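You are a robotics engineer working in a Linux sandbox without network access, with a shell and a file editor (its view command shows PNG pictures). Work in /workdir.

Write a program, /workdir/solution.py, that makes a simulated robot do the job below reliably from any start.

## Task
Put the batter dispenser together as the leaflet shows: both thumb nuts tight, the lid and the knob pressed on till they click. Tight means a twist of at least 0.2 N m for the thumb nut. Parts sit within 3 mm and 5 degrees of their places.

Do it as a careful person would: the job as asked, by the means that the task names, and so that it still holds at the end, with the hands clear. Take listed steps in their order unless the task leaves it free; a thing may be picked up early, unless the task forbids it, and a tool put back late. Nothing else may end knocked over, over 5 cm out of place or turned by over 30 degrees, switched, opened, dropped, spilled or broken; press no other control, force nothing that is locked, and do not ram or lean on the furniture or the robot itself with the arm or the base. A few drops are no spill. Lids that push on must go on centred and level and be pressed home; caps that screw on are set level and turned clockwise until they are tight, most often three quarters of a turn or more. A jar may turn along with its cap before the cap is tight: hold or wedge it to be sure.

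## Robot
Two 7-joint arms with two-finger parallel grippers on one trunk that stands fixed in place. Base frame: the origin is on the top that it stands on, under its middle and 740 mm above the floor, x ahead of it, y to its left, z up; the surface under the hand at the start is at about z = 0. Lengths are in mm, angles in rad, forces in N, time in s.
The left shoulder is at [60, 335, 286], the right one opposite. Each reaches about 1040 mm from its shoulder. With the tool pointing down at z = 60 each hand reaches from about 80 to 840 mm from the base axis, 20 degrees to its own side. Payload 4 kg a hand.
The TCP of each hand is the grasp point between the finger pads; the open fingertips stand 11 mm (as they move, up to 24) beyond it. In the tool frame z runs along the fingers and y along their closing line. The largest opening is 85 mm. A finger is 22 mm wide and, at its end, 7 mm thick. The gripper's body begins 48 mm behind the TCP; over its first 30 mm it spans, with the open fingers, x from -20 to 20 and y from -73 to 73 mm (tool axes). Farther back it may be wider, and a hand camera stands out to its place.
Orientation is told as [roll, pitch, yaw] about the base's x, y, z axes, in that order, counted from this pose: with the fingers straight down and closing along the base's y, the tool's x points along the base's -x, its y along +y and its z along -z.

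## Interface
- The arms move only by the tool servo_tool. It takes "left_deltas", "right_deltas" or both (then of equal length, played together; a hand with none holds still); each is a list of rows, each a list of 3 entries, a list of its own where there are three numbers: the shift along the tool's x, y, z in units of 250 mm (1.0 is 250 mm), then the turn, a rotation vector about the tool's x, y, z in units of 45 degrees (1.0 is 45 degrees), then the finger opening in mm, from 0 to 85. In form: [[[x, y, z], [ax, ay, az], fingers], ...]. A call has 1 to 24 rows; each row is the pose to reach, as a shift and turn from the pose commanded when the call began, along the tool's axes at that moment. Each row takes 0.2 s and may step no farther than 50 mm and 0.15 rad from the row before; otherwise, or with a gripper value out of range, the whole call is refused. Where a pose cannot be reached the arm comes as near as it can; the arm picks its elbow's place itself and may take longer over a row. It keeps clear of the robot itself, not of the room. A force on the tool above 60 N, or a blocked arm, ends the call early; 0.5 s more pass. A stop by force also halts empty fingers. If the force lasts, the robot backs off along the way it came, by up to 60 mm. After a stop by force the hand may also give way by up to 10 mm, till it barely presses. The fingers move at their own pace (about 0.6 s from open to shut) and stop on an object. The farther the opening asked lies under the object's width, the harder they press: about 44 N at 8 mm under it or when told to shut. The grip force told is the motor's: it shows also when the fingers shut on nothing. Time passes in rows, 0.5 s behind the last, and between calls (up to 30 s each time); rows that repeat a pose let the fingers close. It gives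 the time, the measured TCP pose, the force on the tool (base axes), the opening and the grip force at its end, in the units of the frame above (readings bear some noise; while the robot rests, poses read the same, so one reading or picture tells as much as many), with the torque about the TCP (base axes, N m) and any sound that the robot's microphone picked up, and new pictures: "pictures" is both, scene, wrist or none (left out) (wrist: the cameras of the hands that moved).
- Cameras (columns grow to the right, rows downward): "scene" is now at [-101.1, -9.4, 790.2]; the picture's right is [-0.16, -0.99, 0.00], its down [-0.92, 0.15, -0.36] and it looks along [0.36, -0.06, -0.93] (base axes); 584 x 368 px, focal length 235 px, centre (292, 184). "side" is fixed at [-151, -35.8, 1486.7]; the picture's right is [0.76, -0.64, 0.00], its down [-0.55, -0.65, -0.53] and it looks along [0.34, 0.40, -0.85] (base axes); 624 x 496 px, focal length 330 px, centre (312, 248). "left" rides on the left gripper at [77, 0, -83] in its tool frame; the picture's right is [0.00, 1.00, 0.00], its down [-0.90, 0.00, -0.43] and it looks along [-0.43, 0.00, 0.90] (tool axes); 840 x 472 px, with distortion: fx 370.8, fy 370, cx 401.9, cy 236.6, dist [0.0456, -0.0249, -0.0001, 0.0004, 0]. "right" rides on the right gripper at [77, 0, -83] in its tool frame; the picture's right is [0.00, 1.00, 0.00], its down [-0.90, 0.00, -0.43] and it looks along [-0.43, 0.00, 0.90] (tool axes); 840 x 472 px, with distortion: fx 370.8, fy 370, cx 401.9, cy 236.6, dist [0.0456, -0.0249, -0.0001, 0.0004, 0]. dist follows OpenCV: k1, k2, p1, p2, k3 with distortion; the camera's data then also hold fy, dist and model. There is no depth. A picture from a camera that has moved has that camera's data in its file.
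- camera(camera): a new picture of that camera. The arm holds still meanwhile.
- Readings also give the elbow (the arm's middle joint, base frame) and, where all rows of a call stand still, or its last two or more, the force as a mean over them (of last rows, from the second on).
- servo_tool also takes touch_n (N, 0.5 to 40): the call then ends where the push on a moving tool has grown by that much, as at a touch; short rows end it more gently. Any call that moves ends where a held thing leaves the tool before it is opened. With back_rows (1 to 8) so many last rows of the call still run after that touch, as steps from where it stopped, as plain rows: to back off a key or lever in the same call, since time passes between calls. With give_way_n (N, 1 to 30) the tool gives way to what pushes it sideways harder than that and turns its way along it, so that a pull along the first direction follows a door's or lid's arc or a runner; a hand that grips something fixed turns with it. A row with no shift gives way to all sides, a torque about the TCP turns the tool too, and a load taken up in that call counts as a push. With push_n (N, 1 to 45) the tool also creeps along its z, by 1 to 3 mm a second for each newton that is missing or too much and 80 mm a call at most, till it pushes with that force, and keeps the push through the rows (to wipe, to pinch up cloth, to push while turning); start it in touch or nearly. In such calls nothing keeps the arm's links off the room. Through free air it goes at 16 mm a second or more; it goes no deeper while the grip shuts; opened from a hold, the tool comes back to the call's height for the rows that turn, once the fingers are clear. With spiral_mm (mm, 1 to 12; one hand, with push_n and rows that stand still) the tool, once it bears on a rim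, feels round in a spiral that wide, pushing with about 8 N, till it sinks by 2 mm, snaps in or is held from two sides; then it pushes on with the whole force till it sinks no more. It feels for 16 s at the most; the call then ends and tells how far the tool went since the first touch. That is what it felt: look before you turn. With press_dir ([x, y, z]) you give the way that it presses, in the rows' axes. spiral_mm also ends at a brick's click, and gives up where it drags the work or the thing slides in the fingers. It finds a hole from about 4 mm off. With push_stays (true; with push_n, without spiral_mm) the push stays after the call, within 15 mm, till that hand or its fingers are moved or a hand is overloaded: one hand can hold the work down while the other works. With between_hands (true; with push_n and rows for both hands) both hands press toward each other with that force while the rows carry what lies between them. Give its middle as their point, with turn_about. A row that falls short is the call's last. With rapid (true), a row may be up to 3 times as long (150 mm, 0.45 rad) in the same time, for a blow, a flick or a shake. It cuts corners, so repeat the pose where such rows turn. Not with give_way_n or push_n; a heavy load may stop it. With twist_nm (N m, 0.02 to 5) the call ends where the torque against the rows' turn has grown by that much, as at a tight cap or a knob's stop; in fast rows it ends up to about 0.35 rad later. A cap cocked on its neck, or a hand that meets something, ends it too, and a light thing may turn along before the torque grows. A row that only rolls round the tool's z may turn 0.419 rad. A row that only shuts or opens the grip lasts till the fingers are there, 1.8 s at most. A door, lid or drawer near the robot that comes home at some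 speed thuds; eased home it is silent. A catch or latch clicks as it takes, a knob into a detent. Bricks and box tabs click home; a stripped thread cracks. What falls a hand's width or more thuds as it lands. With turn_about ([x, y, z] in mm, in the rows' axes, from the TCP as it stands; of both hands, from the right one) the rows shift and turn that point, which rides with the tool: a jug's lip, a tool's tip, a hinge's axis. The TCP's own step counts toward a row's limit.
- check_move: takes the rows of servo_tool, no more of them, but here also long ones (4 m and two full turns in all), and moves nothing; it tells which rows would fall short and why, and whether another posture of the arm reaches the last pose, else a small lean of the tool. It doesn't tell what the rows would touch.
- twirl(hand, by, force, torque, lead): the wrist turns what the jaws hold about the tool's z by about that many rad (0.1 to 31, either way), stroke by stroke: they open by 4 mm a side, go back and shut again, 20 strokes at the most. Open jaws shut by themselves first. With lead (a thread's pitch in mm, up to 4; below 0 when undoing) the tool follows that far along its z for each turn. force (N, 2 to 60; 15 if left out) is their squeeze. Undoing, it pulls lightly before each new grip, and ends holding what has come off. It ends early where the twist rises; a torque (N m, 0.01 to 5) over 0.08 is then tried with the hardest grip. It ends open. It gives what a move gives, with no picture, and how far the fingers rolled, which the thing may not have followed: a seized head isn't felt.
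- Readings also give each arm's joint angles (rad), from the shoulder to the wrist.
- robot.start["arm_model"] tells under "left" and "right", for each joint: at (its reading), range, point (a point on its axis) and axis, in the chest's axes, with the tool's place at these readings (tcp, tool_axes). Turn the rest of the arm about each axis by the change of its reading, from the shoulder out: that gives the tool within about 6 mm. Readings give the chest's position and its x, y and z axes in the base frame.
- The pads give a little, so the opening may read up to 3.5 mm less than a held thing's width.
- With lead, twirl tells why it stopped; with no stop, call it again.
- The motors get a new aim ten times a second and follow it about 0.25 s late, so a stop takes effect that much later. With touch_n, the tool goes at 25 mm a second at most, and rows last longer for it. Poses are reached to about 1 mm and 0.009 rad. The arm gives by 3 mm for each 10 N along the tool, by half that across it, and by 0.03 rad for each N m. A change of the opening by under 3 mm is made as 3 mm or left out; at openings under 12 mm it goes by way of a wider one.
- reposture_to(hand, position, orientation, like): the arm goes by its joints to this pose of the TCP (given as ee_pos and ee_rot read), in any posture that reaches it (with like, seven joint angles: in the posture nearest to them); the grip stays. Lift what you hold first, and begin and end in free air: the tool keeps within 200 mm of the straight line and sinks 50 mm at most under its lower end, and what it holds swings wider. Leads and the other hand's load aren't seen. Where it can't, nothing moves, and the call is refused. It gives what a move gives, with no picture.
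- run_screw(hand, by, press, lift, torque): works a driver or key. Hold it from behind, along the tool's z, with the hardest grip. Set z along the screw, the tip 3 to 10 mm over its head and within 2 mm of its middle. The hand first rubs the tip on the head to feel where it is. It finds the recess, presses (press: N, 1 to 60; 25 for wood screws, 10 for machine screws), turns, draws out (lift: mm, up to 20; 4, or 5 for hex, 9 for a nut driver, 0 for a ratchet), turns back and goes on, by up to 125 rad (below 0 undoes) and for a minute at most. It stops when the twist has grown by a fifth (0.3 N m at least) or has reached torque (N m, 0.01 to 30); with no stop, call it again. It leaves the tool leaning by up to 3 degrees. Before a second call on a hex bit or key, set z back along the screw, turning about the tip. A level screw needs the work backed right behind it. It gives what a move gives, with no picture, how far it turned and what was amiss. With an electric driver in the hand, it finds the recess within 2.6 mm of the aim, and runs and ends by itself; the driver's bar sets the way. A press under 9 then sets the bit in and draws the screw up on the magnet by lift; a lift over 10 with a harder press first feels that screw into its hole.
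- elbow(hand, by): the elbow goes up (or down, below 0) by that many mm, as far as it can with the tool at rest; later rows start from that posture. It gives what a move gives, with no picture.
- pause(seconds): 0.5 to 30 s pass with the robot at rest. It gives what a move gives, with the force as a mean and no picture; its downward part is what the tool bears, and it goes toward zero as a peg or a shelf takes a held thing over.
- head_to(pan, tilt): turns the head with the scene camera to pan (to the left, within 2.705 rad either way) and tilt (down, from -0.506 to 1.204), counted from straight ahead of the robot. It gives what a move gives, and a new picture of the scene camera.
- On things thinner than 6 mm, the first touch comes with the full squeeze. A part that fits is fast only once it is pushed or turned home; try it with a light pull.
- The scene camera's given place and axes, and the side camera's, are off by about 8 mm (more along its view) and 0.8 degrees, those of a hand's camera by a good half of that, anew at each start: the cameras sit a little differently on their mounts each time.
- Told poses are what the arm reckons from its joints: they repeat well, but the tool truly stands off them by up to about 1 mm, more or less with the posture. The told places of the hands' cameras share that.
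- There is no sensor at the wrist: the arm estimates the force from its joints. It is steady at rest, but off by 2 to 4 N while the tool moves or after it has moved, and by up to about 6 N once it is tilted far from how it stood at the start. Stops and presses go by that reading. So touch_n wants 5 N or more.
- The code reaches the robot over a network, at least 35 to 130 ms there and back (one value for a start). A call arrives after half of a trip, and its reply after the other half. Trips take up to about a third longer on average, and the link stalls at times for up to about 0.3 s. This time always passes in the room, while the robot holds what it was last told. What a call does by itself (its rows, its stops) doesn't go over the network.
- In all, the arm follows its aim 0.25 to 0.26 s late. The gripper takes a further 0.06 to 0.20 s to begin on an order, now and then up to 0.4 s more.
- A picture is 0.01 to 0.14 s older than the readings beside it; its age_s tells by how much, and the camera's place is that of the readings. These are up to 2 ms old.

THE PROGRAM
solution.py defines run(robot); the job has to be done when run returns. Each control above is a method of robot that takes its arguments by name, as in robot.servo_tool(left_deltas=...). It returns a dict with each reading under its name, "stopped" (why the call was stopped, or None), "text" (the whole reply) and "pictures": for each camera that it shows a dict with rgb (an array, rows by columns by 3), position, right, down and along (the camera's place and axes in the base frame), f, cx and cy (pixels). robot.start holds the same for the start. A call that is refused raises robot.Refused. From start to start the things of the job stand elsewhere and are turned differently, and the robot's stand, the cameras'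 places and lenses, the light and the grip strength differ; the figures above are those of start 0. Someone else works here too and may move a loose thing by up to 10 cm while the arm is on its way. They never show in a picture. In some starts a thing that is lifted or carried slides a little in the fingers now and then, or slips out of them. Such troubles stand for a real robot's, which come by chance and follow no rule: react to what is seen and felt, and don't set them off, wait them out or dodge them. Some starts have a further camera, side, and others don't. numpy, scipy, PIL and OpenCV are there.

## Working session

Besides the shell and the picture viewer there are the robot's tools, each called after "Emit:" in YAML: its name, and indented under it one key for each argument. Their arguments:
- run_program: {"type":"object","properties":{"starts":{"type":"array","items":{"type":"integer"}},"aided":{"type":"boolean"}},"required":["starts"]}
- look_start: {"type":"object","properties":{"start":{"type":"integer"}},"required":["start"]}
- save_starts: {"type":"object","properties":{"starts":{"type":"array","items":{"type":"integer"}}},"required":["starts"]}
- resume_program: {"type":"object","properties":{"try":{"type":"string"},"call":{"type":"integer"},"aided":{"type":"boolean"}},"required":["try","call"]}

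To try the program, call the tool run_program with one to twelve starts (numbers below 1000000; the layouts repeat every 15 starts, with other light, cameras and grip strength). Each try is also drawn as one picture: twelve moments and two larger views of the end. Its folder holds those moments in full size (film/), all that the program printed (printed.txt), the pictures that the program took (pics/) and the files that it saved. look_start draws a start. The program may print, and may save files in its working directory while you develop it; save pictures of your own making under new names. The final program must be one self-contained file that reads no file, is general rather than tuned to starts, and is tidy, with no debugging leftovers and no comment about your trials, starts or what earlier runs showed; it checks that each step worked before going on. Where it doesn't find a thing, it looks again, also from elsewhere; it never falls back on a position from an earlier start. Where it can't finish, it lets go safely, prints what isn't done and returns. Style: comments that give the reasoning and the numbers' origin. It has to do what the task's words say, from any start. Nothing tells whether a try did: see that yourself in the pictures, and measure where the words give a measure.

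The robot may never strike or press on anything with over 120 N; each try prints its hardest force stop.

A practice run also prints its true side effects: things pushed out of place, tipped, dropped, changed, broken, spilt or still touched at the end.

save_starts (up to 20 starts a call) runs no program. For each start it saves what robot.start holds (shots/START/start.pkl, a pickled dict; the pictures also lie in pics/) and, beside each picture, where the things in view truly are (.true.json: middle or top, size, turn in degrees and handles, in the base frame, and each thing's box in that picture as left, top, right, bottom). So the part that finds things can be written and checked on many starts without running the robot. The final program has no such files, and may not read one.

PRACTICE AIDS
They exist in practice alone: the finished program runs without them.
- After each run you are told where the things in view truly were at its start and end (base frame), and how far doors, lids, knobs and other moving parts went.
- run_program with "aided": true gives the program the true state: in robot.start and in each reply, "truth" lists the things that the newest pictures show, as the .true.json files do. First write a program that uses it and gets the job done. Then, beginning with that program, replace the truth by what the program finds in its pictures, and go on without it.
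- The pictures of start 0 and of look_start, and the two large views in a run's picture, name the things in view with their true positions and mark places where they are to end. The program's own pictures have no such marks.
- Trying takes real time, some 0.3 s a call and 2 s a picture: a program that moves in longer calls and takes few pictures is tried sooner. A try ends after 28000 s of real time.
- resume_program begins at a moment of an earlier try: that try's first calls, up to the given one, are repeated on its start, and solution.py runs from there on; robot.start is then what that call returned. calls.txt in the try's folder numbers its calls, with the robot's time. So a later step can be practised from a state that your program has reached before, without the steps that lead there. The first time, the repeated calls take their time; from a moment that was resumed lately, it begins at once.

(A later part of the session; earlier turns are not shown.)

View /workdir/runs/058_start160/film.png

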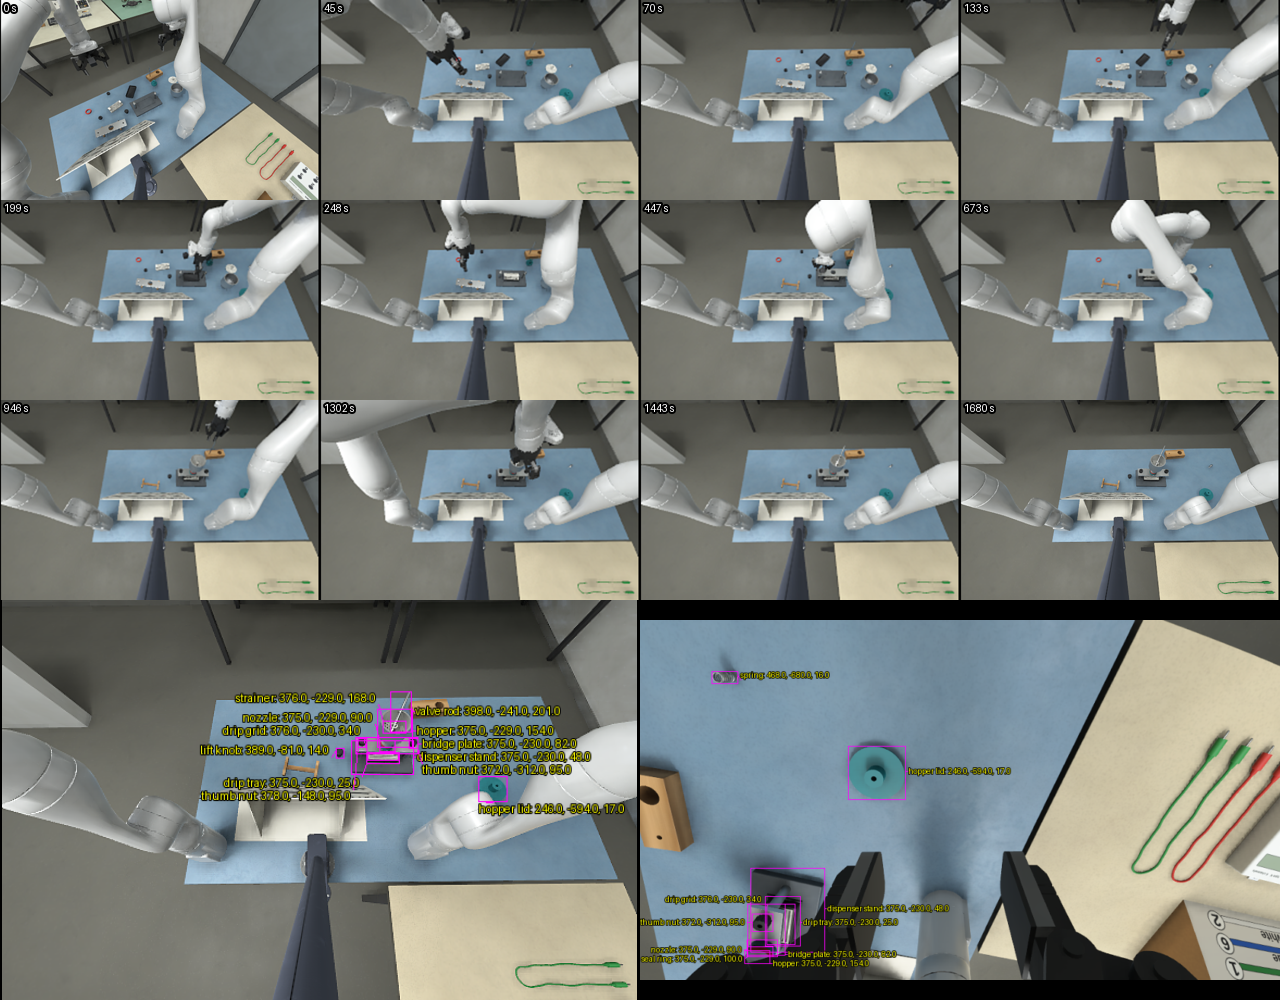

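```bash
cd /workdir; ls; ls runs | tail -20; ls runs/058_start160; cat runs/058_start160/printed.txt; wc -l solution.py src/*.py
```

```text
dev
pics
runs
shots
solution.py
src
start0
052_start141
052_start142
052_start143
052_start144
053_start145
053_start148
053_start154
053_start156
054_start148
055_start148
056_start148
057_start148
058_start157
058_start158
058_start159
058_start160
058_start161
058_start162
058_start163
058_start164
calls.txt
film
film.png
pics
printed.txt
solution.py
rod: it left the fingers; trying again
rod: the rod doesn't go in; trying again
rod: the rod isn't where it was; trying again
rod: no grip reaches the rod; trying again
rod: no grip reaches the rod; trying again
rod: no grip reaches the rod; trying again
rod: no grip reaches the rod; trying again
Stopped, because no grip reaches the rod. Not built in: rod, spring, lid, knob.
  2202 solution.py
   121 src/00_head.py
   160 src/10_solids.py
    70 src/15_shapes.py
   167 src/20_arm.py
   143 src/30_view.py
   202 src/35_fit.py
   243 src/40_find.py
   220 src/45_plan.py
   198 src/50_bench.py
   292 src/55_hands.py
   372 src/60_job.py
    14 src/70_run.py
  4404 total
```

```bash
cd /workdir; cat src/60_job.py
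```

```text
# ---------------------------------------------------------------- the job

class Step(NamedTuple):
    """One picture of the leaflet. Heights are of the part's bottom over the base's bottom."""
    part: str
    base: str  # the thing by which the part is lined up
    seat: float  # where it comes to rest
    entry: float  # where it can first touch what is built
    slack: float = 2.0  # how far over its seat it may stand when merely set in
    x: float = 0.0
    drop: float = 0.0  # how far over its seat it is let go
    lean: float = 0.6  # the most that the tool may lean (rad)


STEPS = (
    Step("tray", "stand", 15.7, 18.5),
    Step("grid", "tray", 4, 18),
    Step("bridge", "stand", 78, 94.6),
    # A nut stands on the first turn of its thread, 7.5 mm over the bridge.
    *[Step("nut", "bridge", 8, 16.6, slack=9, x=x, lean=0.0) for x in (-STUD_X, STUD_X)],
    Step("nozzle", "bridge", -18, 8, lean=1.3),
    # The finger inside the ring has to stop short of the spigot's tip.
    Step("ring", "nozzle", 36, 60, drop=21.5),
    Step("hopper", "nozzle", 44, 60),
    Step("strainer", "hopper", 50, 100),
    Step("rod", "hopper", 2, 78, lean=1.3),
    # Once it is well down the rod, the spring slides home by itself.
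    Step("spring", "rod", 81.3, 144, slack=20, lean=1.3),
    # The lid and the knob stand on their catches. The lid meets the rod before the hopper.
    Step("lid", "hopper", 93, 146, slack=5),
    Step("knob", "lid", 41, 53, slack=5),
)
FASTENED = ("nut", "lid", "knob")
NUT_TWIST = 0.3  # N m: half as much again as the 0.2 that counts as tight
THREAD_PITCH = 1.25  # mm: a nut sinks 7.5 mm in six turns
# Where else to try when a part stands on the rim of its seat, in mm along the hand's x and y.
# The closest fits leave 0.5 mm of play, and the pictures tell x less well than y.
FEELERS = ((0, 0), (0.7, 0), (-0.7, 0), (0.35, 0.6), (-0.35, -0.6), (-0.35, 0.6), (0.35, -0.6),
           (1.4, 0), (-1.4, 0), (0, 1.3), (0, -1.3), (2.2, 0), (-2.2, 0))


class Shifted(Trouble):
    """What is built doesn't stand where it did."""


class Job(Handler):
    """Builds the dispenser, one step of the leaflet after the other."""

    def __init__(self, robot):
        super().__init__(robot)
        self.built = []
        self.fast = False  # whether the present step's part has come tight or clicked

    def seat_of(self, step, height=None):
        base = self.named(step.base)[0]
        return base.pose * at(step.x, 0, step.seat if height is None else height)

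    def goal_of(self, step):
        """Where the hand has to bring the part."""
        return self.seat_of(step).raised(step.drop)

    def clear_height(self, step):
        """The height, counted as in the step, at which a part passes over all that is built."""
        top = max(thing.top for thing in self.built + self.named("stand"))
        return top + 25 - self.named(step.base)[0].pose.p[2]

    def in_seat(self, step, part, slack):
        """Whether the part is within the job's 3 mm and 5 degrees of its seat, or slack over it."""
        off = self.seat_of(step).inverse() * part.pose
        askew = max(off.tilt, abs(wrap(off.yaw, np.pi)) if part.name in OBLONG else 0)
        # Fastening may shift the base by a few mm; the stud or rod keeps the part centred on it.
        aside = 7 if part.name in FASTENED else 3
        return np.hypot(*off.p[:2]) < aside and -3 < off.p[2] < slack and askew < np.radians(5)

    # -------- fetching

    def plan_to_seat(self, part, step):
        return self.plan(part, self.goal_of(step), self.clear_height(step) - step.seat, step.lean)

    def plan_halfway(self, part, step, rests, count):
        """A plan and a spot, out of so many, to set the part down so that the next grip takes it
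        to its seat, or, if it is laid on its side, at least stands it up. None if there is none."""
        start = part.pose
        # Near the table the hand can swing through no more than a right angle. Squat parts may
        # be let go 0.25 rad short of their rest, which is well inside their tipping angle.
        for rest, cant in product(rests, (0, 0.25) if part.name in ("nut", "knob") else (0,)):
            ways = []
            for spot in self.free_spots(part, rest)[:3 * count:3]:
                release = spot.turned(-cant * spot.R[:, 0])
                release = release.raised(-part.placed(release).bottom)
                if plan := self.plan(part, release, 60):
                    ways.append((plan, release, spot))
            for plan, release, spot in sorted(ways, key=lambda way: way[0].sweep):
                part.pose = spot
                onward = (self.plan_to_seat(part, step) or rest.tilt > LYING > rests[0].tilt
                          and self.plan_halfway(part, step, rests[:1], 3))
                part.pose = start
                if onward:
                    return plan, release

    def bring_nearer(self, part, step):
        """Move a part that no grip takes straight to its seat."""
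        rests = [rest for rest in rests_of(part.name) if rest.tilt < min(part.pose.tilt + 0.1, 2.2)]
        if part.name == "rod" or part.name == "nozzle" and part.pose.tilt > LYING:
            rests = rests[1:]  # their feet are too narrow to stand them up
        way = self.plan_halfway(part, step, rests, 12)
        if not way:
            self.forget(part)
            raise Trouble(f"no grip reaches the {part.name}")
        plan, spot = way
        self.take(part, plan)
        self.rise_clear(plan.arm)
        self.put_down(plan.arm, spot)
        if spot.tilt > 0.1:
            self.forget(part)  # it may settle or roll

    def locate(self, step):
        """The loose part for the step. One that got lost over its seat is first sought there."""
        seated = Thing(step.part, self.seat_of(step))

        def loose():
            return [thing for thing in self.named(step.part) if thing.loose]

        def over_seat(point):
            return np.hypot(*(point - seated.middle)[:2]) < 30

        known = self.named(step.part)
        missing = len(known) < sum(other.part == step.part for other in STEPS)
        if (missing and step.part in self.lost and over_seat(self.lost[step.part])
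                and not any(over_seat(thing.middle) for thing in known)):
            support = fit_either(seated, self.close_views(seated), self.others(),
                                 (2, 2, 4, 0, 0, 0), (5, 5, 20, 0.25, 0.25, 0.05))
            if if_sure([(support, seated)]):
                self.things.append(seated)
        if not loose():
            self.hunt(step.part)
        return min(loose(), key=lambda thing: np.linalg.norm(thing.pose.p - self.seat_of(step).p))

    def fetch(self, step):
        """Get the step's part into a hand that can set it in."""
        for _ in range(6):
            part = self.locate(step)
            plan = self.plan_to_seat(part, step)
            if plan:
                if plan.arm not in self.tuned:
                    self.tune_camera(plan.arm)
                return self.take(part, plan)
            self.bring_nearer(part, step)
        raise Trouble(f"no grip takes the {step.part} to its seat")

    # -------- setting in

    def sight_base(self, step, views):
        """The base's pose as these views show it. Its level place is kept for later steps."""
        base = self.named(step.base)[0]
        twin = copy(base)
        spin, tilt = 0.03 * (base.name in OBLONG), 0.02 * (base.name == "rod")
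        if fit(twin, views, self.others(base), (4, 4, 0.5, tilt, tilt, spin)) < LIKELY:
            raise Shifted(f"the {base.name} isn't where it was")
        base.pose = Pose((*twin.pose.p[:2], base.pose.p[2]), twin.pose.R)
        return twin.pose

    def set_in(self, step, arm):
        """Lower the held part into its seat, lined up by the pictures and checked by the depth."""
        part, clear = arm.load, self.clear_height(step)
        base = self.named(step.base)[0].pose
        # The grip was planned with room to spare, and the fingers are drawn on the thick side.
        facing = self.facing(arm, self.goal_of(step), clear - step.seat, -2)
        if not facing:
            raise Trouble(f"the hand has no room to set the {part.name} in")

        def tool_at(height, feeler=(0, 0)):
            pose = base * at(step.x, 0, height) * facing
            return arm.tool_for(pose.shifted(about_z(arm.tool.yaw) @ (*feeler, 0)))

        def has_room():
            joints = arm.posture(tool_at(step.seat + step.drop))
            return room(arm, joints, self.obstacles(arm), GRIPS[part.name].width + RELEASE) > -3

        def height():
            return base.inner(part.pose.p)[2]

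        views = self.look_round(arm, tool_at(clear), self.named(step.base)[0])
        base = self.sight_base(step, views)
        if np.pi - tool_at(clear).tilt > step.lean + 0.05 or not has_room():
            raise Trouble(f"the {part.name} has swivelled in the fingers")
        self.approach(arm, tool_at(clear))
        arm.settle_at(tool_at(clear), within=1.5)
        arm.settle_at(tool_at(step.entry + 5), within=1.5, step=5, touch_n=GUARD)
        view = arm.view_from(arm.tool)
        self.check_load(arm, view)
        base = self.sight_base(step, views + [view])
        rim, feeler, untried = step.entry, FEELERS[0], list(FEELERS[1:])
        if step.drop:
            arm.settle_at(tool_at(rim + 3))
            return arm.settle_at(tool_at(step.seat + step.drop), within=0.4)
        while True:
            arm.settle_at(tool_at(rim + 3, feeler))
            if not arm.line_to(tool_at(rim - 4, feeler), step=1.5, touch_n=TOUCH)["stopped"]:
                if part.name == "spring":  # it may have given way on the rod's tip unfelt
                    self.check_load(arm, arm.view_from(arm.tool))
                arm.line_to(tool_at(step.seat - 3, feeler), step=3, touch_n=TOUCH)
            if height() < step.seat + step.slack:
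                return
            if height() < rim - 5:  # past one rim and on the next
                untried = [offset for offset in FEELERS if offset != feeler]
            if not untried:
                raise Trouble(f"the {part.name} doesn't go in")
            rim = height()
            arm.line_to(arm.tool.raised(3))
            self.check_load(arm, arm.view_from(arm.tool))
            feeler = untried.pop(0)

    def tighten(self, step, arm):
        """Run the nut down its stud till the twist tells that it is tight."""
        nut, start, roll, arm.load = arm.load, arm.tool, arm.joints[6], None
        # A call makes 2.6 turns, and six bring the nut home.
        for _ in range(4):
            arm.read(self.robot.twirl(hand=arm.side, by=31.0, force=15, torque=NUT_TWIST,
                                      lead=THREAD_PITCH))
            if arm.stopped:
                break
        tight, arm.asked = "torque asked" in (arm.stopped or ""), arm.gap
        self.fast |= tight
        nut.pose = self.seat_of(step, step.seat if tight else step.seat + 4)
        self.rise_clear(arm)
        # The strokes wind the wrist up, at times by over half a turn: unwind it in two halves.
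        wound = arm.mirror * (arm.joints[6] - roll)
        wound += wrap(start.yaw - arm.tool.yaw - wound)
        arm.line_to(arm.tool.turned(UP * wound / 2))
        arm.line_to(Pose(arm.tool.p, start.R))
        if not tight:
            raise Trouble("the nut didn't come tight")

    def press(self, step, arm):
        """Push the held part down, harder each time, till it clicks; catches take at 13 to 18 N.
        It is let go in any case, as lifting a part that has caught would lift the hopper too."""
        part, arm.load = arm.load, None
        part.pose = at(*self.seat_of(step).p, part.pose.yaw)
        home = arm.tool_for(part.pose)
        for force in (20, 28, 36):
            arm.line_to(arm.tool.raised(-14), step=1.5, touch_n=force)
            # Under the push the arm gives way sideways, and takes the hopper along in its play.
            arm.line_to(home.raised(arm.tool.p[2] + 0.5 - home.p[2]))
            self.fast |= arm.clicked
            if self.fast:
                break
        arm.jaws(round(GRIPS[part.name].width + RELEASE))
        self.rise_clear(arm)
        if not self.fast:
            raise Trouble(f"the {part.name} didn't click")

    def push_ring_home(self, step, arm):
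        """Push down the ring, which may wedge askew, with fingers that just pass the spigot."""
        gap = 30
        arm.jaws(gap)

        def tool_at(height, yaw):
            return Pose(self.seat_of(step, height + 8 + finger_reach(gap)).p, tool_axes(yaw))

        yaw = arm.tool.yaw
        self.approach(arm, tool_at(step.entry + 20, yaw))
        arm.line_to(tool_at(step.entry + 20, yaw))
        for _ in range(3):
            arm.settle_at(tool_at(step.entry + 4, yaw), within=0.5)
            arm.line_to(tool_at(step.seat - 2, yaw), step=2, touch_n=GUARD)
            if arm.tool.p[2] < tool_at(step.seat + 2, yaw).p[2]:
                break
            # Push on its other two sides, turning the wrist toward its mid range.
            arm.line_to(tool_at(step.entry + 4, yaw), step=8)
            yaw += np.pi / 2 * np.sign(arm.joints[6] * arm.mirror)
        arm.jaws(48)
        self.rise_clear(arm)

    def check_seated(self, step, part, arm):
        """See that the part stands in its seat, and count it as built if so."""
        seat = self.seat_of(step)
        part.pose = at(*seat.p, part.pose.yaw)
        views = self.look_round(arm, Pose(arm.tool.p + UP * 10, tool_axes(arm.tool.yaw)), part)
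        self.confirm(part, views, 3)
        if not self.in_seat(step, part, 3):
            raise Trouble(f"the {part.name} isn't seated")
        part.pose = at(*part.pose.p[:2], seat.p[2], part.pose.yaw)
        part.loose = False
        self.built.append(part)

    def put_in(self, step):
        """Fetch the part, bring it to its seat, fasten it if it needs that, and let go."""
        self.fetch(step)
        arm, part = self.busy, self.busy.load
        arm.clicked = False
        attached = self.fast and apart(part.pose, self.seat_of(step)) < 15
        if not (attached or self.in_seat(step, part, step.slack)):
            self.rise_clear(arm)
            self.carry_over(arm)
            self.set_in(step, arm)
        if part.name == "nut":
            self.tighten(step, arm)
        elif part.name in FASTENED:
            self.press(step, arm)
        else:
            self.let_go(arm)
        return part

    def do(self, step):
        part = self.locate(step)
        # A ring that is already round the spigot only needs pushing.
        if part.name != "ring" or apart(part.pose, self.seat_of(step)) > 8:
            part = self.put_in(step)
        if part.name == "ring":
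            self.push_ring_home(step, self.busy)
        self.check_seated(step, part, self.busy)

    # -------- trouble

    def find_stand_again(self):
        """Look for the stand with all that is built on it, and note where they are now."""
        members = self.named("stand") + self.built
        old, area = members[0].pose, disc(members[0].pose.p, 130)
        whole = if_sure(find(Thing("stand", shape=joined(members)), [Pose()], self.survey(area),
                             self.table, area, self.others(*members)), LIKELY)
        if not whole:
            raise Trouble("the stand isn't to be found")
        # Its two ends are alike, so it is taken to have turned the least.
        motion = at(*whole.pose.p, old.yaw + wrap(whole.pose.yaw - old.yaw, np.pi)) * old.inverse()
        for thing in members:
            thing.pose = motion * thing.pose

    def recover(self, step, trouble):
        """After trouble, get the hand empty and clear, so that the step can begin anew."""
        arm, part = self.busy, self.busy.load
        if isinstance(trouble, Slipped):
            arm.load = None
            if apart(part.pose, self.seat_of(step)) < 4:
                part.pose = at(*self.seat_of(step).p, part.pose.yaw)
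            else:
                self.forget(part)
        if not arm.load:
            arm.jaws(min(max(round(arm.gap + RELEASE), 30), 85))
        self.rise_clear(arm)
        if arm.load:
            self.put_down(arm)
            if len(rests_of(part.name)) > 1:
                self.forget(part)  # it may have toppled
        if isinstance(trouble, Shifted):
            self.find_stand_again()

    def persevere(self, step):
        """Do the step, beginning anew after each trouble."""
        trouble, self.fast = None, False
        for _ in range(8):
            try:
                if trouble:
                    print(f"{step.part}: {trouble}; trying again")
                    self.recover(step, trouble)
                return self.do(step)
            except Trouble as error:
                if isinstance(error, Blocked) and isinstance(trouble, Blocked):
                    raise  # whatever is in the way, it isn't run into again and again
                trouble = error
        raise trouble

    def withdraw(self):
        """Leave the work with empty hands. Where no way is found, the hand stays where it is."""
        with suppress(Trouble, self.robot.Refused):
            if self.busy and self.busy.load:
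                self.recover(None, None)
        with suppress(Trouble, self.robot.Refused):
            if self.busy:
                self.travel(self.busy, self.parking(self.busy))
```

```bash
cd /workdir; cat src/55_hands.py; cat src/50_bench.py
```

```text
# ---------------------------------------------------------------- handling loose parts

TOUCH = 7.0  # N: safely above the 4 N by which the force reading errs in motion
GUARD = 12.0  # N: ends a move on which nothing should be met
# Level tops on which a dropped part can come to lie: their length, width and height.
FLOORS = {"stand": (208, 128, 15.7), "grid": (100, 48, 14), "bridge": (200, 54, 8),
          "block": (140, 60, 30), "lid": (90, 90, 11), "leaflet": (420, 193, 3)}


class Handler(Bench):
    """Picks parts up, puts them down and finds them again."""

    def __init__(self, robot):
        super().__init__(robot)
        self.lost = {}  # where each part that went missing was last known
        self.load_view = None  # the last view of the part that is being carried

    @lru_cache(maxsize=1000)
    def turn_to_take(self, arm, part, pose, hold, opening):
        return best_turn(arm, part.name, pose, hold, opening, self.obstacles(arm, part), 70)

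    def plan(self, part, goal, rise, most_lean=np.pi):
        """The best way to carry the part to goal, coming down on that by rise; None if none."""
        grip, best = GRIPS[part.name], (-np.inf, None)
        # What counts against a lean is how far it takes the tool from the vertical at both ends.
        # Fingers that pass the part by only 4 mm a side are for tight spots.
        tilts = np.round([part.pose.tilt, goal.tilt], 2)
        ways = [(7 * np.abs(lean - tilts).sum() + 12 * (opening < grip.opening), lean, opening)
                for lean, opening in product(grip.leans, (grip.opening, grip.width + 8))
                if lean <= most_lean and np.abs(lean - tilts).max() < 1.35]
        for price, lean, opening in sorted(ways):
            if best[0] > 25 - price:
                break
            for (hold, cost), arm in product(holds_on(part.name, lean, *tilts), self.arms):
                take, spin = self.turn_to_take(arm, part, part.pose, hold, opening)
                if take < 0:
                    continue
                put, facing = best_turn(arm, part.name, goal, hold, grip.width + RELEASE,
                                        self.obstacles(arm, part), rise)
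                # Room at the part counts most, as the neighbours' places are less sure.
                score = min(take, 12) + 0.3 * (take + put) - price - cost + 2 * (arm is self.busy)
                if put >= 0 and score > best[0]:
                    sweep = np.abs(arm.posture(part.pose * at(yaw=spin) * hold)
                                   - arm.posture(goal * at(yaw=facing) * hold)).sum()
                    best = (score, Plan(arm, hold, spin, opening, sweep))
        return best[1]

    def facing(self, arm, goal, rise, least):
        """The turn about its own axis with which the load is best set down at goal; None if
        none leaves the hand the least room."""
        gap = GRIPS[arm.load.name].width + RELEASE
        score, spin = best_turn(arm, arm.load.name, goal, arm.carry.inverse(), gap,
                                self.obstacles(arm), rise, least)
        return at(yaw=spin) if score >= 0 else None

    def free_spots(self, part, rest=Pose()):
        """Bare spots on the table where the part might rest, the nearest and roomiest first."""
        cells = grid_of(*[np.arange(low, high, 25.0)
                          for low, high in zip(self.table.min(0), self.table.max(0))], [0.0])
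        # The golden angle spreads the headings.
        spots = [at(*cell, 2.4 * index) * rest for index, cell in enumerate(cells)]
        corners = part.shape.corners
        axis = np.linspace(0, UP * corners[:, 2].max(), 4)
        points = np.vstack([spot.outer(axis) for spot in spots]) * (1, 1, 0) + 5 * UP
        berth = np.hypot(*corners[:, :2].T).max() + 30
        free = inside(self.table, points) > berth + 20
        cramp = np.zeros(len(points))
        for thing in self.others(part) + [BODY]:
            distance = thing.distance(points[free])
            if thing.top > 70:  # the whole hand has to get by these
                cramp[free] = np.maximum(cramp[free], berth + 90 - distance)
            free[free] = distance > berth
        costs = [apart(spot, part.pose) for spot in spots] + 3 * cramp.reshape(-1, 4).max(1)
        return [spots[k] for k in np.argsort(costs) if free.reshape(-1, 4)[k].all()]

    def forget(self, thing):
        self.lost[thing.name] = thing.middle
        self.things.remove(thing)

    def confirm(self, part, views, reach):
        """Fit a part that is taken to lie within reach (mm) of its known pose."""
        twin, others, far = copy(part), self.others(part), max(reach, 6)
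        alone = is_alone(part, others)
        spin, tilt = 0 if is_round(part.name, part.pose) else 0.01, 0.04 if alone else 0.2
        support = fit_either(twin, views, others, (reach, reach, 0.7, 0, 0, spin * reach),
                             (far, far, far, tilt, tilt, 2 * spin * far))
        if not if_sure([(support, twin)], LIKELY):
            self.forget(part)
            raise Trouble(f"the {part.name} isn't where it was")
        # The arm knows the table's height to a millimetre, which is better than the views do.
        part.pose = twin.pose.raised(np.clip(twin.bottom, 0, 1 if alone else None) - twin.bottom)

    def check_load(self, arm, view):
        """Measure how the part sits in the fingers. A sliding one sinks and swivels on the pads."""
        pads = Pose(arm.tool.outer((0, 0, finger_reach(arm.gap) - 8)), about_z(arm.tool.yaw))
        twin, earlier, self.load_view = copy(arm.load), self.load_view, view
        likely, possible = (0.3, 0.2, 1, 0.003, 0.005, 0.004), (1.5, 0.6, 22, 0.015, 0.22, 0.01)
        if twin.name == "spring":
            # Its outline is too vague to tell a swivel, but that changes its coils' pattern.
            likely, possible = (0, 0, 1, 0, 0, 0), (0, 0, 22, 0, 0, 0)
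            if earlier and likeness(twin, view, earlier) < 0.4:
                raise Trouble("the spring has moved in the fingers")
        support = fit_either(twin, [view], [], likely, possible, pads)
        if support < LIKELY:
            raise Trouble(f"the {twin.name} doesn't sit in the fingers as it should")
        if np.linalg.norm(twin.middle - arm.load.middle) > 8:
            # The wide search may have passed a small slide by and ended on the background.
            nearer = copy(arm.load)
            if fit(nearer, [view], [], 0.4 * np.array(possible), pads) > support:
                twin = nearer
        arm.load.pose = twin.pose
        arm.hold(arm.load)

    def look_round(self, arm, tool, thing):
        """Views of the thing from either side of the pose, past the fingers and their load.
        Two sides also tell the height of what they show."""
        obstacles, views = self.obstacles(arm), []
        nearer = 1 if tool.inner(arm.tool.p)[1] > 0 else -1
        for side in (nearer, -nearer):
            best = (0.0, tool)
            for back, across, rise in grid_of((-20, 15, 50), (45, 75, 105), (0, 35, 70)):
                pose = tool.shifted(about_z(tool.yaw) @ (back, side * across, rise))
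                # Near views measure best, but tight spots are worth only half as much.
                worth = self.outlook(arm, pose, thing) * (1 - (rise + across) / 350)
                clear = room(arm, arm.posture(pose), obstacles) if worth > best[0] else 0
                worth *= 1 - 0.5 * ramp(clear, 25, 10)
                if worth > best[0] and clear > (22 if arm.load else 10):
                    best = (worth, pose)
            views.append(self.look(arm, best[1]))
            if arm.load:
                self.check_load(arm, views[-1])
        return views

    def take(self, part, plan):
        """Close the fingers on the part, after a last look that it is still there."""
        arm, grip = plan.arm, GRIPS[part.name]
        part.pose = part.pose * at(yaw=plan.spin)

        def tool_at(height):
            tool = part.pose * plan.hold
            return tool.shifted(height * way_off(part.pose, tool))

        # From this height over its grip the fingers pass over the part.
        hover = max(part.top + 15 - tool_at(0).outer((0, 0, 24))[2], 35)
        self.use(arm)
        arm.jaws(round(plan.opening))
        before, views = part.pose, self.look_round(arm, tool_at(hover + 30), part)
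        self.confirm(part, views, 8)
        if np.linalg.norm(part.pose.p - before.p) > 10 or abs(part.pose.tilt - before.tilt) > 0.1:
            raise Trouble(f"the {part.name} lies otherwise than planned for")
        views.append(self.look(arm, tool_at(hover)))
        if fit(copy(part), views[-1:], self.others(part), (1, 1, 1, 0, 0, 0)) < LIKELY:
            raise Trouble(f"the {part.name} has just been moved")
        self.confirm(part, views, 1.5)
        arm.settle_at(tool_at(hover), within=1.0)
        arm.settle_at(tool_at(0), step=5, touch_n=GUARD)
        arm.jaws(grip.ask)
        if abs(arm.gap - grip.width) > 3 or arm.squeeze < 1:
            self.forget(part)
            raise Trouble(f"the fingers missed the {part.name}")
        # The fingers have drawn the part into their middle and squared it up.
        part.pose, self.load_view = arm.tool * plan.hold.inverse(), None
        arm.hold(part)

    def rise_clear(self, arm):
        """Go straight up till the fingers and their load are over whatever stands round them."""
        low = min([arm.tool.outer((0, 0, 24))[2] - 8] + ([arm.load.bottom] if arm.load else []))
        column = np.linspace(arm.tool.p * (1, 1, 0), arm.tool.p, 30)
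        top = max([0] + [thing.top for thing in self.others()
                         if thing.name != "leaflet" and thing.distance(column).min() < 45])
        arm.line_to(arm.tool.raised(max(top + 15 - low, 32 - low, 10)), step=8)

    def low_way(self, arm):
        """Stops that take the load low over the table to a spot nearer the stand; None if none."""
        part, stand = arm.load, self.named("stand")[0].pose
        things, own = self.others() + [TABLE], self.own_parts(arm)
        # Parts may lie so near the robot's own columns that the hand starts with little room.
        tight = min(15, room(arm, arm.joints, own) - 2)
        spots = sorted(self.free_spots(part),
                       key=lambda spot: 2 * apart(spot, stand) + apart(spot, part.pose))
        spots = [spot.p for spot in spots[::3] if apart(spot, stand) < apart(part.pose, stand) - 50]
        for rise, spot in product((0, 30, 60), spots):
            start = arm.tool.raised(rise)
            swing = heading(spot - arm.shoulder) - heading(part.pose.p - arm.shoulder)
            end = start.turned(UP * swing, part.pose.p).shifted((spot - part.pose.p) * (1, 1, 0))
            stops = [arm.posture(start), arm.posture(end)]
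            if (min(room(arm, joints, things) for joints in stops) > 18
                    and way_is_clear(arm, *stops, things, 18)
                    and way_is_clear(arm, *stops, own, tight)):
                return stops

    def carry_over(self, arm):
        """Bring the load beside the stand while it is still low, so that it can't fall far."""
        while stops := self.low_way(arm):
            arm.follow(stops)

    def let_go(self, arm):
        part, arm.load = arm.load, None
        arm.jaws(round(GRIPS[part.name].width + RELEASE))
        self.rise_clear(arm)

    def put_down(self, arm, spot=None):
        """Set the load down on the spot, or on any free one that leaves the hand room."""
        part = arm.load
        rests = rests_of(part.name)[::-1 if part.name == "rod" else 1]  # it would topple
        anywhere = (spot for rest in rests for spot in self.free_spots(part, rest))
        for place in [spot] if spot else anywhere:
            facing = self.facing(arm, place, 60, 0 if spot else 8)
            if facing:
                place = place * facing
                self.travel(arm, arm.tool_for(place.raised(60)))
                with suppress(Trouble):  # it has to go down even if it can't be measured
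                    self.check_load(arm, arm.view_from(arm.tool))
                arm.settle_at(arm.tool_for(place.raised(30)), within=1.0)
                arm.line_to(arm.tool_for(place.raised(-1)), step=3, touch_n=TOUCH)
                self.let_go(arm)
                part.pose = place
                return
        raise Trouble(f"no room to put the {part.name} down")

    def guesses(self, name, views, area, search=find):
        """Where in area the part may lie, any way up, on the table or on something flat."""
        others, rests = self.others(), rests_of(name)
        # The rod is long enough to lie across other things.
        propped = [rests[1].raised(height) for height in (10, 20, 30)] if name == "rod" else []
        found = search(Thing(name), rests + propped, views, self.table, area, others)
        for floor in others:
            if floor.name in FLOORS:
                length, width, height = FLOORS[floor.name]
                top = floor.pose.outer(Box(length, width, 0, height).corners()[:4])
                size, common = cv2.intersectConvexConvex(np.float32(top[:, :2]), np.float32(area))
                if size > 100:
                    found += search(Thing(name), [rest.raised(top[0, 2]) for rest in rests], views,
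                                    self.table, common[:, 0], others, floor)
        return surest_first(found)

    def close_views(self, thing):
        """Close views of the thing, by the arm and from the side that can best get there."""
        options = []
        for arm in self.arms:
            obstacles, way = self.obstacles(arm), heading(thing.middle - arm.shoulder) + np.pi
            for roll, rise, lean in grid_of((0, -1.5, 1.5), (70, 140, 210, 280), (0, 0.5)):
                tool = Pose((*thing.middle[:2], thing.top), tool_axes(way + roll, lean))
                tool = Pose(tool.outer((0, 0, -rise)), tool.R)
                if room(arm, arm.posture(tool), obstacles) > 15:
                    worth = self.outlook(arm, tool, thing) * (1 - rise / 400 - lean / 4)
                    options.append((worth + 0.1 * (arm is self.busy), arm, tool))
        if not options:
            return []
        _, arm, tool = max(options, key=lambda option: option[0])
        self.use(arm)
        return self.look_round(arm, tool, thing)

    def hunt(self, name):
        """Find a part that has been dropped or moved: near its last place, then anywhere.

        What the views from above suggest is believed only after a close look.
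        """
        near, views, tried, found = self.lost.get(name, self.named("stand")[0].middle), [], [], []
        # Less proof is needed for the parts that have a colour to themselves.
        first, last = (SURE, LIKELY) if COLOURS[name] in ("teal", "red") else (CERTAIN, SURE)
        for twist, area, least in ((0.0, disc(near, 180), first), (0.15, disc(near, 320), first),
                                   (0.07, widened(self.table), first),
                                   (0.22, disc(near, 200), last)):
            views += self.survey(area, twist)
            if name in ("rod", "bridge") and self.find_with_holder(name, views, area):
                return
            looks = 3
            for sure, guess in self.guesses(name, views, area):
                if if_sure(found, least) or not looks or sure < 0.12:
                    break
                if all(np.linalg.norm(guess.middle - spot) > 20 for spot in tried):
                    looks -= 1
                    tried.append(guess.middle)
                    close = self.close_views(guess)
                    found += self.guesses(name, close, disc(guess.middle, 25), identify)
            if part := if_sure(found, least):
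                return self.things.append(part)
        raise Stuck(f"the {name} isn't to be found")

    def find_with_holder(self, name, views, area):
        """Look for the rod in its block or the bridge on its rest, which may have moved too."""
        holders = self.named("block" if name == "rod" else "rest")
        self.things = [thing for thing in self.things if thing not in holders]
        if name == "rod" and not self.discover("block", views, area):
            self.things += holders
        found = self.discover(name, views, area)
        if name == "bridge" and not found:
            self.things += holders
        return found


# ---------------------------------------------------------------- the robot at its table

# Till the things on the table are known, all the room up to the leaflet's height is taken.
UNKNOWN = Thing("unknown", Pose(), Shape(Box(3000, 3000, 0, 290)))
BODY = Thing("robot", Pose(), TRUNK)
SURVEY_HEIGHT = 370.0
NEAR = 220.0  # moves shorter than this stay within what the hand camera has just shown
ROD_X = 45.0  # where the rod stands along its block
# Things whose edges are crisp and whose heights are sure, to measure the cameras by.
LANDMARKS = ("stand", "block", "hopper", "lid", "bridge", "strainer", "tray", "grid", "ring")


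class Bench:
    """Both arms, what is known to stand on the table, and the ways of getting about and looking."""

    def __init__(self, robot):
        self.robot = robot
        self.arms = [Arm(robot, "left"), Arm(robot, "right")]
        self.things = [UNKNOWN]
        self.table = None
        self.busy = None  # the arm that is out of its parking place
        self.tuned = []  # the arms whose cameras have been measured closely

    def others(self, *skipped):
        """All things but these and what is being carried."""
        skipped += tuple(arm.load for arm in self.arms)
        return [thing for thing in self.things if thing not in skipped]

    def own_parts(self, arm):
        """The robot's parts that the arm has to keep off, given that the other arm is parked."""
        other = self.arms[1 - self.arms.index(arm)]
        elbow, wrist, tool = other.links(other.posture(self.parking(other)))
        limbs = Shape(limb(other.shoulder, elbow, 55), limb(elbow, wrist, 55),
                      limb(wrist, tool.p, 80))
        return [BODY, Thing("robot", Pose(), limbs)]

    def obstacles(self, arm, *skipped):
        return self.others(*skipped) + self.own_parts(arm)

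    @staticmethod
    def parking(arm):
        return arm.station(1.3, 390, 380)

    def use(self, arm):
        """Only one arm is over the table at a time."""
        if self.busy not in (None, arm):
            self.travel(self.busy, self.parking(self.busy))
        self.busy = arm

    def travel(self, arm, goal):
        """Cross the table. A load is carried low, so that it can't fall far; an empty hand keeps
        over all loose things, since someone may have moved them."""
        lowest = 0.0
        if not arm.load and apart(arm.tool, goal) > NEAR:
            lowest = max([0] + [thing.top for thing in self.others() if thing.loose]) + 50
        arm.follow(route(arm, goal, self.obstacles(arm), lowest))

    def approach(self, arm, goal):
        """Get to where a short straight move to the goal is free."""
        start, end, things = arm.joints, arm.posture(goal), self.obstacles(arm)
        if end is None:
            raise Trouble(f"the {arm.side} arm can't reach")
        margin = min(24, room(arm, start, things), room(arm, end, things)) - 3
        if not (apart(arm.tool, goal) < NEAR and np.abs(end - start).max() < 0.8
                and all(room(arm, arm.posture(tool), things) >= margin
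                        for tool in straight(arm.tool, goal, 10))):
            self.travel(arm, goal)

    def look(self, arm, tool):
        self.approach(arm, tool)
        return arm.view_from(tool)

    def outlook(self, arm, tool, thing):
        """The share of the thing's edges that the hand camera would have from this pose."""
        camera = tool * CAMERA
        points, _ = thing.shape.edges(thing.pose.inner(camera.p), thing.shape.radius / 3)
        points = thing.pose.outer(points)
        x, y, z = camera.inner(points).T
        shown = (np.abs(x) < z) & (np.abs(y) < 0.57 * z)
        blinds = self.others() + [Thing("fingers", tool, finger_shape(round(arm.gap)))]
        blinds += [arm.load.placed(tool * arm.carry)] if arm.load else []
        return in_sight(camera.p, points[shown], blinds).sum() / len(points)

    def open_up(self):
        """Lift both hands over the leaflet's height and park them, which clears the head's view."""
        for arm in self.arms:
            arm.line_to(arm.tool.raised(max(0, SURVEY_HEIGHT - arm.tool.p[2])))
        for arm in sorted(self.arms, key=lambda arm: -arm.tool.p[1] * arm.mirror):
            self.travel(arm, self.parking(arm))
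        self.table = table_outline(View(self.robot.head_to(pan=0.0, tilt=1.2)["pictures"]["scene"]))

    def survey(self, area, twist=0.0):
        """Hand-camera views from above that show each spot of the area at least twice.

        twist (rad) turns all the stations, so that a second survey looks from elsewhere.
        """
        cells = grid_of(*[np.arange(low, high, 30.0)
                          for low, high in zip(area.min(0), area.max(0))], [0.0])
        cells = cells[(inside(area, cells) > 0) & (inside(self.table, cells) > 0)]
        options = []
        for arm in self.arms:
            obstacles = self.obstacles(arm)
            for swing in np.arange(-1.9, 1.4, 0.3) + twist:
                for radius, lean in ((300, 0.3), (450, 0), (540, 0.3), (700, 0.7)):
                    tool = arm.station(swing, radius, SURVEY_HEIGHT + 30 * lean, lean)
                    if room(arm, arm.posture(tool), obstacles) > 25:
                        options.append((arm, swing, tool, self.coverage(tool, cells)))
        wanted, chosen = np.full(len(cells), 2), []
        while options:
            gains = [wanted[covered].sum() for *_, covered in options]
            if max(gains) < min(20, len(cells) / 4):
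                break
            chosen.append(options.pop(np.argmax(gains)))
            wanted = np.maximum(wanted - chosen[-1][3], 0)
        views = []
        chosen.sort(key=lambda option: (option[0] is not self.busy, option[0].side, -option[1]))
        for arm, _, tool, _ in chosen:
            self.use(arm)
            views.append(self.look(arm, tool))
        return views

    def coverage(self, tool, cells):
        """Which cells the hand camera has from this pose: near, and above the fingers' image."""
        camera = tool * CAMERA
        x, y, z = camera.inner(cells).T
        covered = ((np.abs(x) < 0.9 * z) & (y > -0.52 * z) & (y < 0.15 * z)
                   & (np.linalg.norm(cells - camera.p, axis=1) < 620))
        blinds = [thing for thing in self.things if thing.name == "leaflet"]
        covered[covered] = in_sight(camera.p, cells[covered], blinds + [BODY])
        return covered

    def named(self, name):
        return [thing for thing in self.things if thing.name == name]

    def discover(self, name, views, area, least=SURE):
        """Add the named thing, as the views show it in area, to the known ones."""
        others = self.others(UNKNOWN)
        if name == "rod":
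            # It is too thin to show from above, but stands in the block, at one end or the other.
            rods = [Thing(name, block.pose * at(x)) for block in self.named("block")
                    for x in (ROD_X, -ROD_X)]
            thing = if_sure([(judge(rod, views, others, 8), rod) for rod in rods], least)
        else:
            rest = at(z=14 if name == "bridge" else 0)
            thing = if_sure(find(Thing(name), [rest], views, self.table, area, others), least)
        if not thing:
            return None
        self.things.append(thing)
        if name == "bridge":
            self.things.insert(0, Thing("rest", thing.pose.raised(-14)))
        for block in self.named("block") if name == "rod" else ():
            if block.pose.inner(thing.pose.p)[0] < 0:
                block.pose = block.pose * at(yaw=np.pi)
        return thing

    def take_stock(self):
        """Find everything. Large things come first: what they cover is left out for the rest."""
        missing = ["stand", "leaflet", "block", "hopper", "lid", "bridge", "strainer", "tray",
                   "grid", "nozzle", "ring", "knob", "nut", "nut", "rod", "spring"]
        views, area = [], widened(self.table)
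        # Once all the table has been seen six times over, the best place for a thing will do.
        for twist, least in ((0.0, SURE), (0.15, SURE), (0.07, LIKELY)):
            views += self.survey(area, twist)
            missing = [name for name in missing if not self.discover(
                name, views, area, SURE if name in LOOKALIKES else least)]
            known = [thing for thing in self.things if thing is not UNKNOWN]
            calibrate(self.arms, [thing for thing in known if thing.name in LANDMARKS], views,
                      known, (8, 8, 6, 6, 4, 4, 3, 2, 2))
            for thing in known:
                if thing.name not in LANDMARKS + ("rest",):
                    judge(thing, views, self.others(thing, UNKNOWN), 6)
            if not missing:
                break
        if "leaflet" in missing or "stand" in missing:
            raise Trouble(f"not found: {', '.join(missing)}")
        self.things.remove(UNKNOWN)

    def tune_camera(self, arm):
        """Find the camera's mount closely, from pictures of the stand with the hand rolled round.

        The arm's own errors hardly change over such small moves, so any misfit is the mount's.
        """
        stand, views = self.named("stand")[0], []
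        obstacles = self.obstacles(arm)
        way = heading(stand.pose.p - arm.shoulder) + np.pi
        top = max(thing.top for thing in self.things if apart(thing.pose, stand.pose) < 100)
        self.use(arm)
        for roll, across, rise in ((-2.3, 0, 0), (-0.8, 70, 0), (-0.8, -70, 100),
                                   (0.8, 70, 100), (0.8, -70, 0), (2.3, 0, 0)):
            middle = stand.pose.p + about_z(way + roll) @ (0, across, top + 70 + rise)
            tools = [Pose(middle + UP * extra, tool_axes(way + roll)) for extra in (0, 50, 100)]
            tools = [tool for tool in tools if room(arm, arm.posture(tool), obstacles) > 20]
            views += [self.look(arm, tool) for tool in tools[:1]]
        calibrate([arm], [thing for thing in self.things if thing.name in LANDMARKS], views,
                  self.things, (6, 6, 4, 4, 3, 3, 2, 2, 2))
        self.tuned.append(arm)
```

```bash
cd /workdir; sed -n 355,520p runs/058_start160/calls.txt | cut -c1-150; ls runs/058_start160/pics | tail -60 | tr '\n' ' '
```

```text
355 930.0 s servo_tool
356 931.5 s servo_tool
357 935.4 s servo_tool
358 936.8 s servo_tool
359 938.9 s servo_tool
360 940.4 s servo_tool
361 942.1 s servo_tool
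362 944.8 s reposture_to
363 945.7 s reposture_to
364 946.7 s servo_tool
365 948.1 s servo_tool
366 949.8 s servo_tool
367 952.5 s servo_tool
368 953.2 s servo_tool
369 953.9 s servo_tool
370 954.7 s servo_tool
371 955.8 s servo_tool
372 957.5 s servo_tool
373 958.6 s reposture_to
374 960.4 s reposture_to
375 961.3 s servo_tool
376 962.2 s servo_tool
377 964.5 s servo_tool
378 965.6 s reposture_to
379 967.9 s reposture_to
380 968.8 s servo_tool
381 978.7 s reposture_to
382 980.2 s reposture_to
383 981.1 s servo_tool
384 982.6 s servo_tool
385 1000.5 s servo_tool
386 1001.5 s reposture_to
387 1010.7 s reposture_to
388 1011.7 s servo_tool
389 1013.2 s servo_tool
390 1014.3 s servo_tool
391 1016.7 s servo_tool
392 1017.4 s servo_tool
393 1018.2 s servo_tool
394 1018.9 s servo_tool
395 1020.0 s servo_tool
396 1023.6 s servo_tool
397 1024.8 s reposture_to
398 1025.9 s reposture_to
399 1027.5 s reposture_to
400 1032.2 s reposture_to
401 1040.1 s reposture_to
402 1041.0 s servo_tool
403 1042.7 s servo_tool
404 1043.6 s servo_tool
405 1045.9 s servo_tool
406 1046.9 s servo_tool
407 1047.8 s servo_tool
408 1048.5 s servo_tool
409 1049.2 s servo_tool
410 1050.0 s servo_tool
411 1051.5 s servo_tool
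412 1053.1 s servo_tool
413 1053.9 s servo_tool
414 1054.8 s servo_tool
415 1055.6 s servo_tool
416 1056.4 s servo_tool
417 1057.1 s servo_tool
418 1057.8 s servo_tool
419 1059.7 s servo_tool
420 1060.4 s servo_tool
421 1061.3 s servo_tool
422 1062.2 s servo_tool
423 1062.9 s servo_tool
424 1063.6 s servo_tool
425 1064.4 s servo_tool
426 1066.0 s servo_tool
427 1066.7 s servo_tool
428 1067.6 s servo_tool
429 1068.5 s servo_tool
430 1069.2 s servo_tool
431 1070.0 s servo_tool
432 1070.7 s servo_tool
433 1072.3 s servo_tool
434 1073.0 s servo_tool
435 1074.0 s servo_tool
436 1074.9 s servo_tool
437 1075.6 s servo_tool
438 1076.4 s servo_tool
439 1077.1 s servo_tool
440 1078.9 s servo_tool
441 1079.6 s servo_tool
442 1080.5 s servo_tool
443 1081.4 s servo_tool
444 1082.1 s servo_tool
445 1082.8 s servo_tool
446 1083.6 s servo_tool
447 1085.2 s servo_tool
448 1086.0 s servo_tool
449 1086.9 s servo_tool
450 1087.8 s servo_tool
451 1088.5 s servo_tool
452 1089.2 s servo_tool
453 1090.0 s servo_tool
454 1091.8 s servo_tool
455 1092.6 s servo_tool
456 1093.5 s servo_tool
457 1094.4 s servo_tool
458 1095.1 s servo_tool
459 1095.8 s servo_tool
460 1096.6 s servo_tool
461 1098.2 s servo_tool
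462 1099.0 s servo_tool
463 1099.9 s servo_tool
464 1100.7 s servo_tool
465 1101.5 s servo_tool
466 1102.2 s servo_tool
467 1102.9 s servo_tool
468 1104.3 s servo_tool
469 1105.1 s servo_tool
470 1106.0 s servo_tool
471 1106.8 s servo_tool
472 1107.6 s servo_tool
473 1108.3 s servo_tool
474 1109.1 s servo_tool
475 1110.6 s servo_tool
476 1111.3 s servo_tool
477 1112.3 s servo_tool
478 1113.1 s servo_tool
479 1113.8 s servo_tool
480 1114.7 s servo_tool
481 1115.5 s servo_tool
482 1116.9 s servo_tool
483 1117.7 s servo_tool
484 1118.6 s servo_tool
485 1119.4 s servo_tool
486 1120.2 s servo_tool
487 1120.9 s servo_tool
488 1121.7 s servo_tool
489 1123.5 s servo_tool
490 1124.2 s servo_tool
491 1125.1 s servo_tool
492 1126.0 s servo_tool
493 1126.7 s servo_tool
494 1127.5 s servo_tool
495 1128.2 s servo_tool
496 1129.6 s servo_tool
497 1131.6 s servo_tool
498 1136.4 s reposture_to
499 1138.7 s reposture_to
500 1139.6 s reposture_to
501 1140.5 s servo_tool
502 1141.3 s servo_tool
503 1144.4 s servo_tool
504 1145.3 s servo_tool
505 1147.3 s servo_tool
506 1148.3 s reposture_to
507 1156.0 s reposture_to
508 1156.7 s reposture_to
509 1157.6 s servo_tool
510 1158.5 s reposture_to
511 1161.5 s reposture_to
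512 1162.4 s servo_tool
513 1171.1 s reposture_to
514 1172.2 s reposture_to
515 1173.1 s servo_tool
516 1174.8 s servo_tool
517 1194.3 s servo_tool
518 1198.2 s servo_tool
519 1199.8 s servo_tool
520 1201.1 s servo_tool
645_right.json 645_right.png 648_right.json 648_right.png 649_right.json 649_right.png 652_right.json 652_right.png 653_right.json 653_right.png 663_left.json 663_left.png 664_left.json 664_left.png 665_left.json 665_left.png 669_left.json 669_left.png 670_left.json 670_left.png 674_left.json 674_left.png 683_right.json 683_right.png 686_right.json 686_right.png 687_right.json 687_right.png 690_right.json 690_right.png 700_left.json 700_left.png 704_left.json 704_left.png 705_left.json 705_left.png 711_left.json 711_left.png 721_right.json 721_right.png 725_right.json 725_right.png 726_right.json 726_right.png 736_left.json 736_left.png 741_left.json 741_left.png 745_left.json 745_left.png 746_left.json 746_left.png 747_left.json 747_left.png 748_left.json 748_left.png 749_left.json 749_left.png 750_left.json 750_left.png 
```

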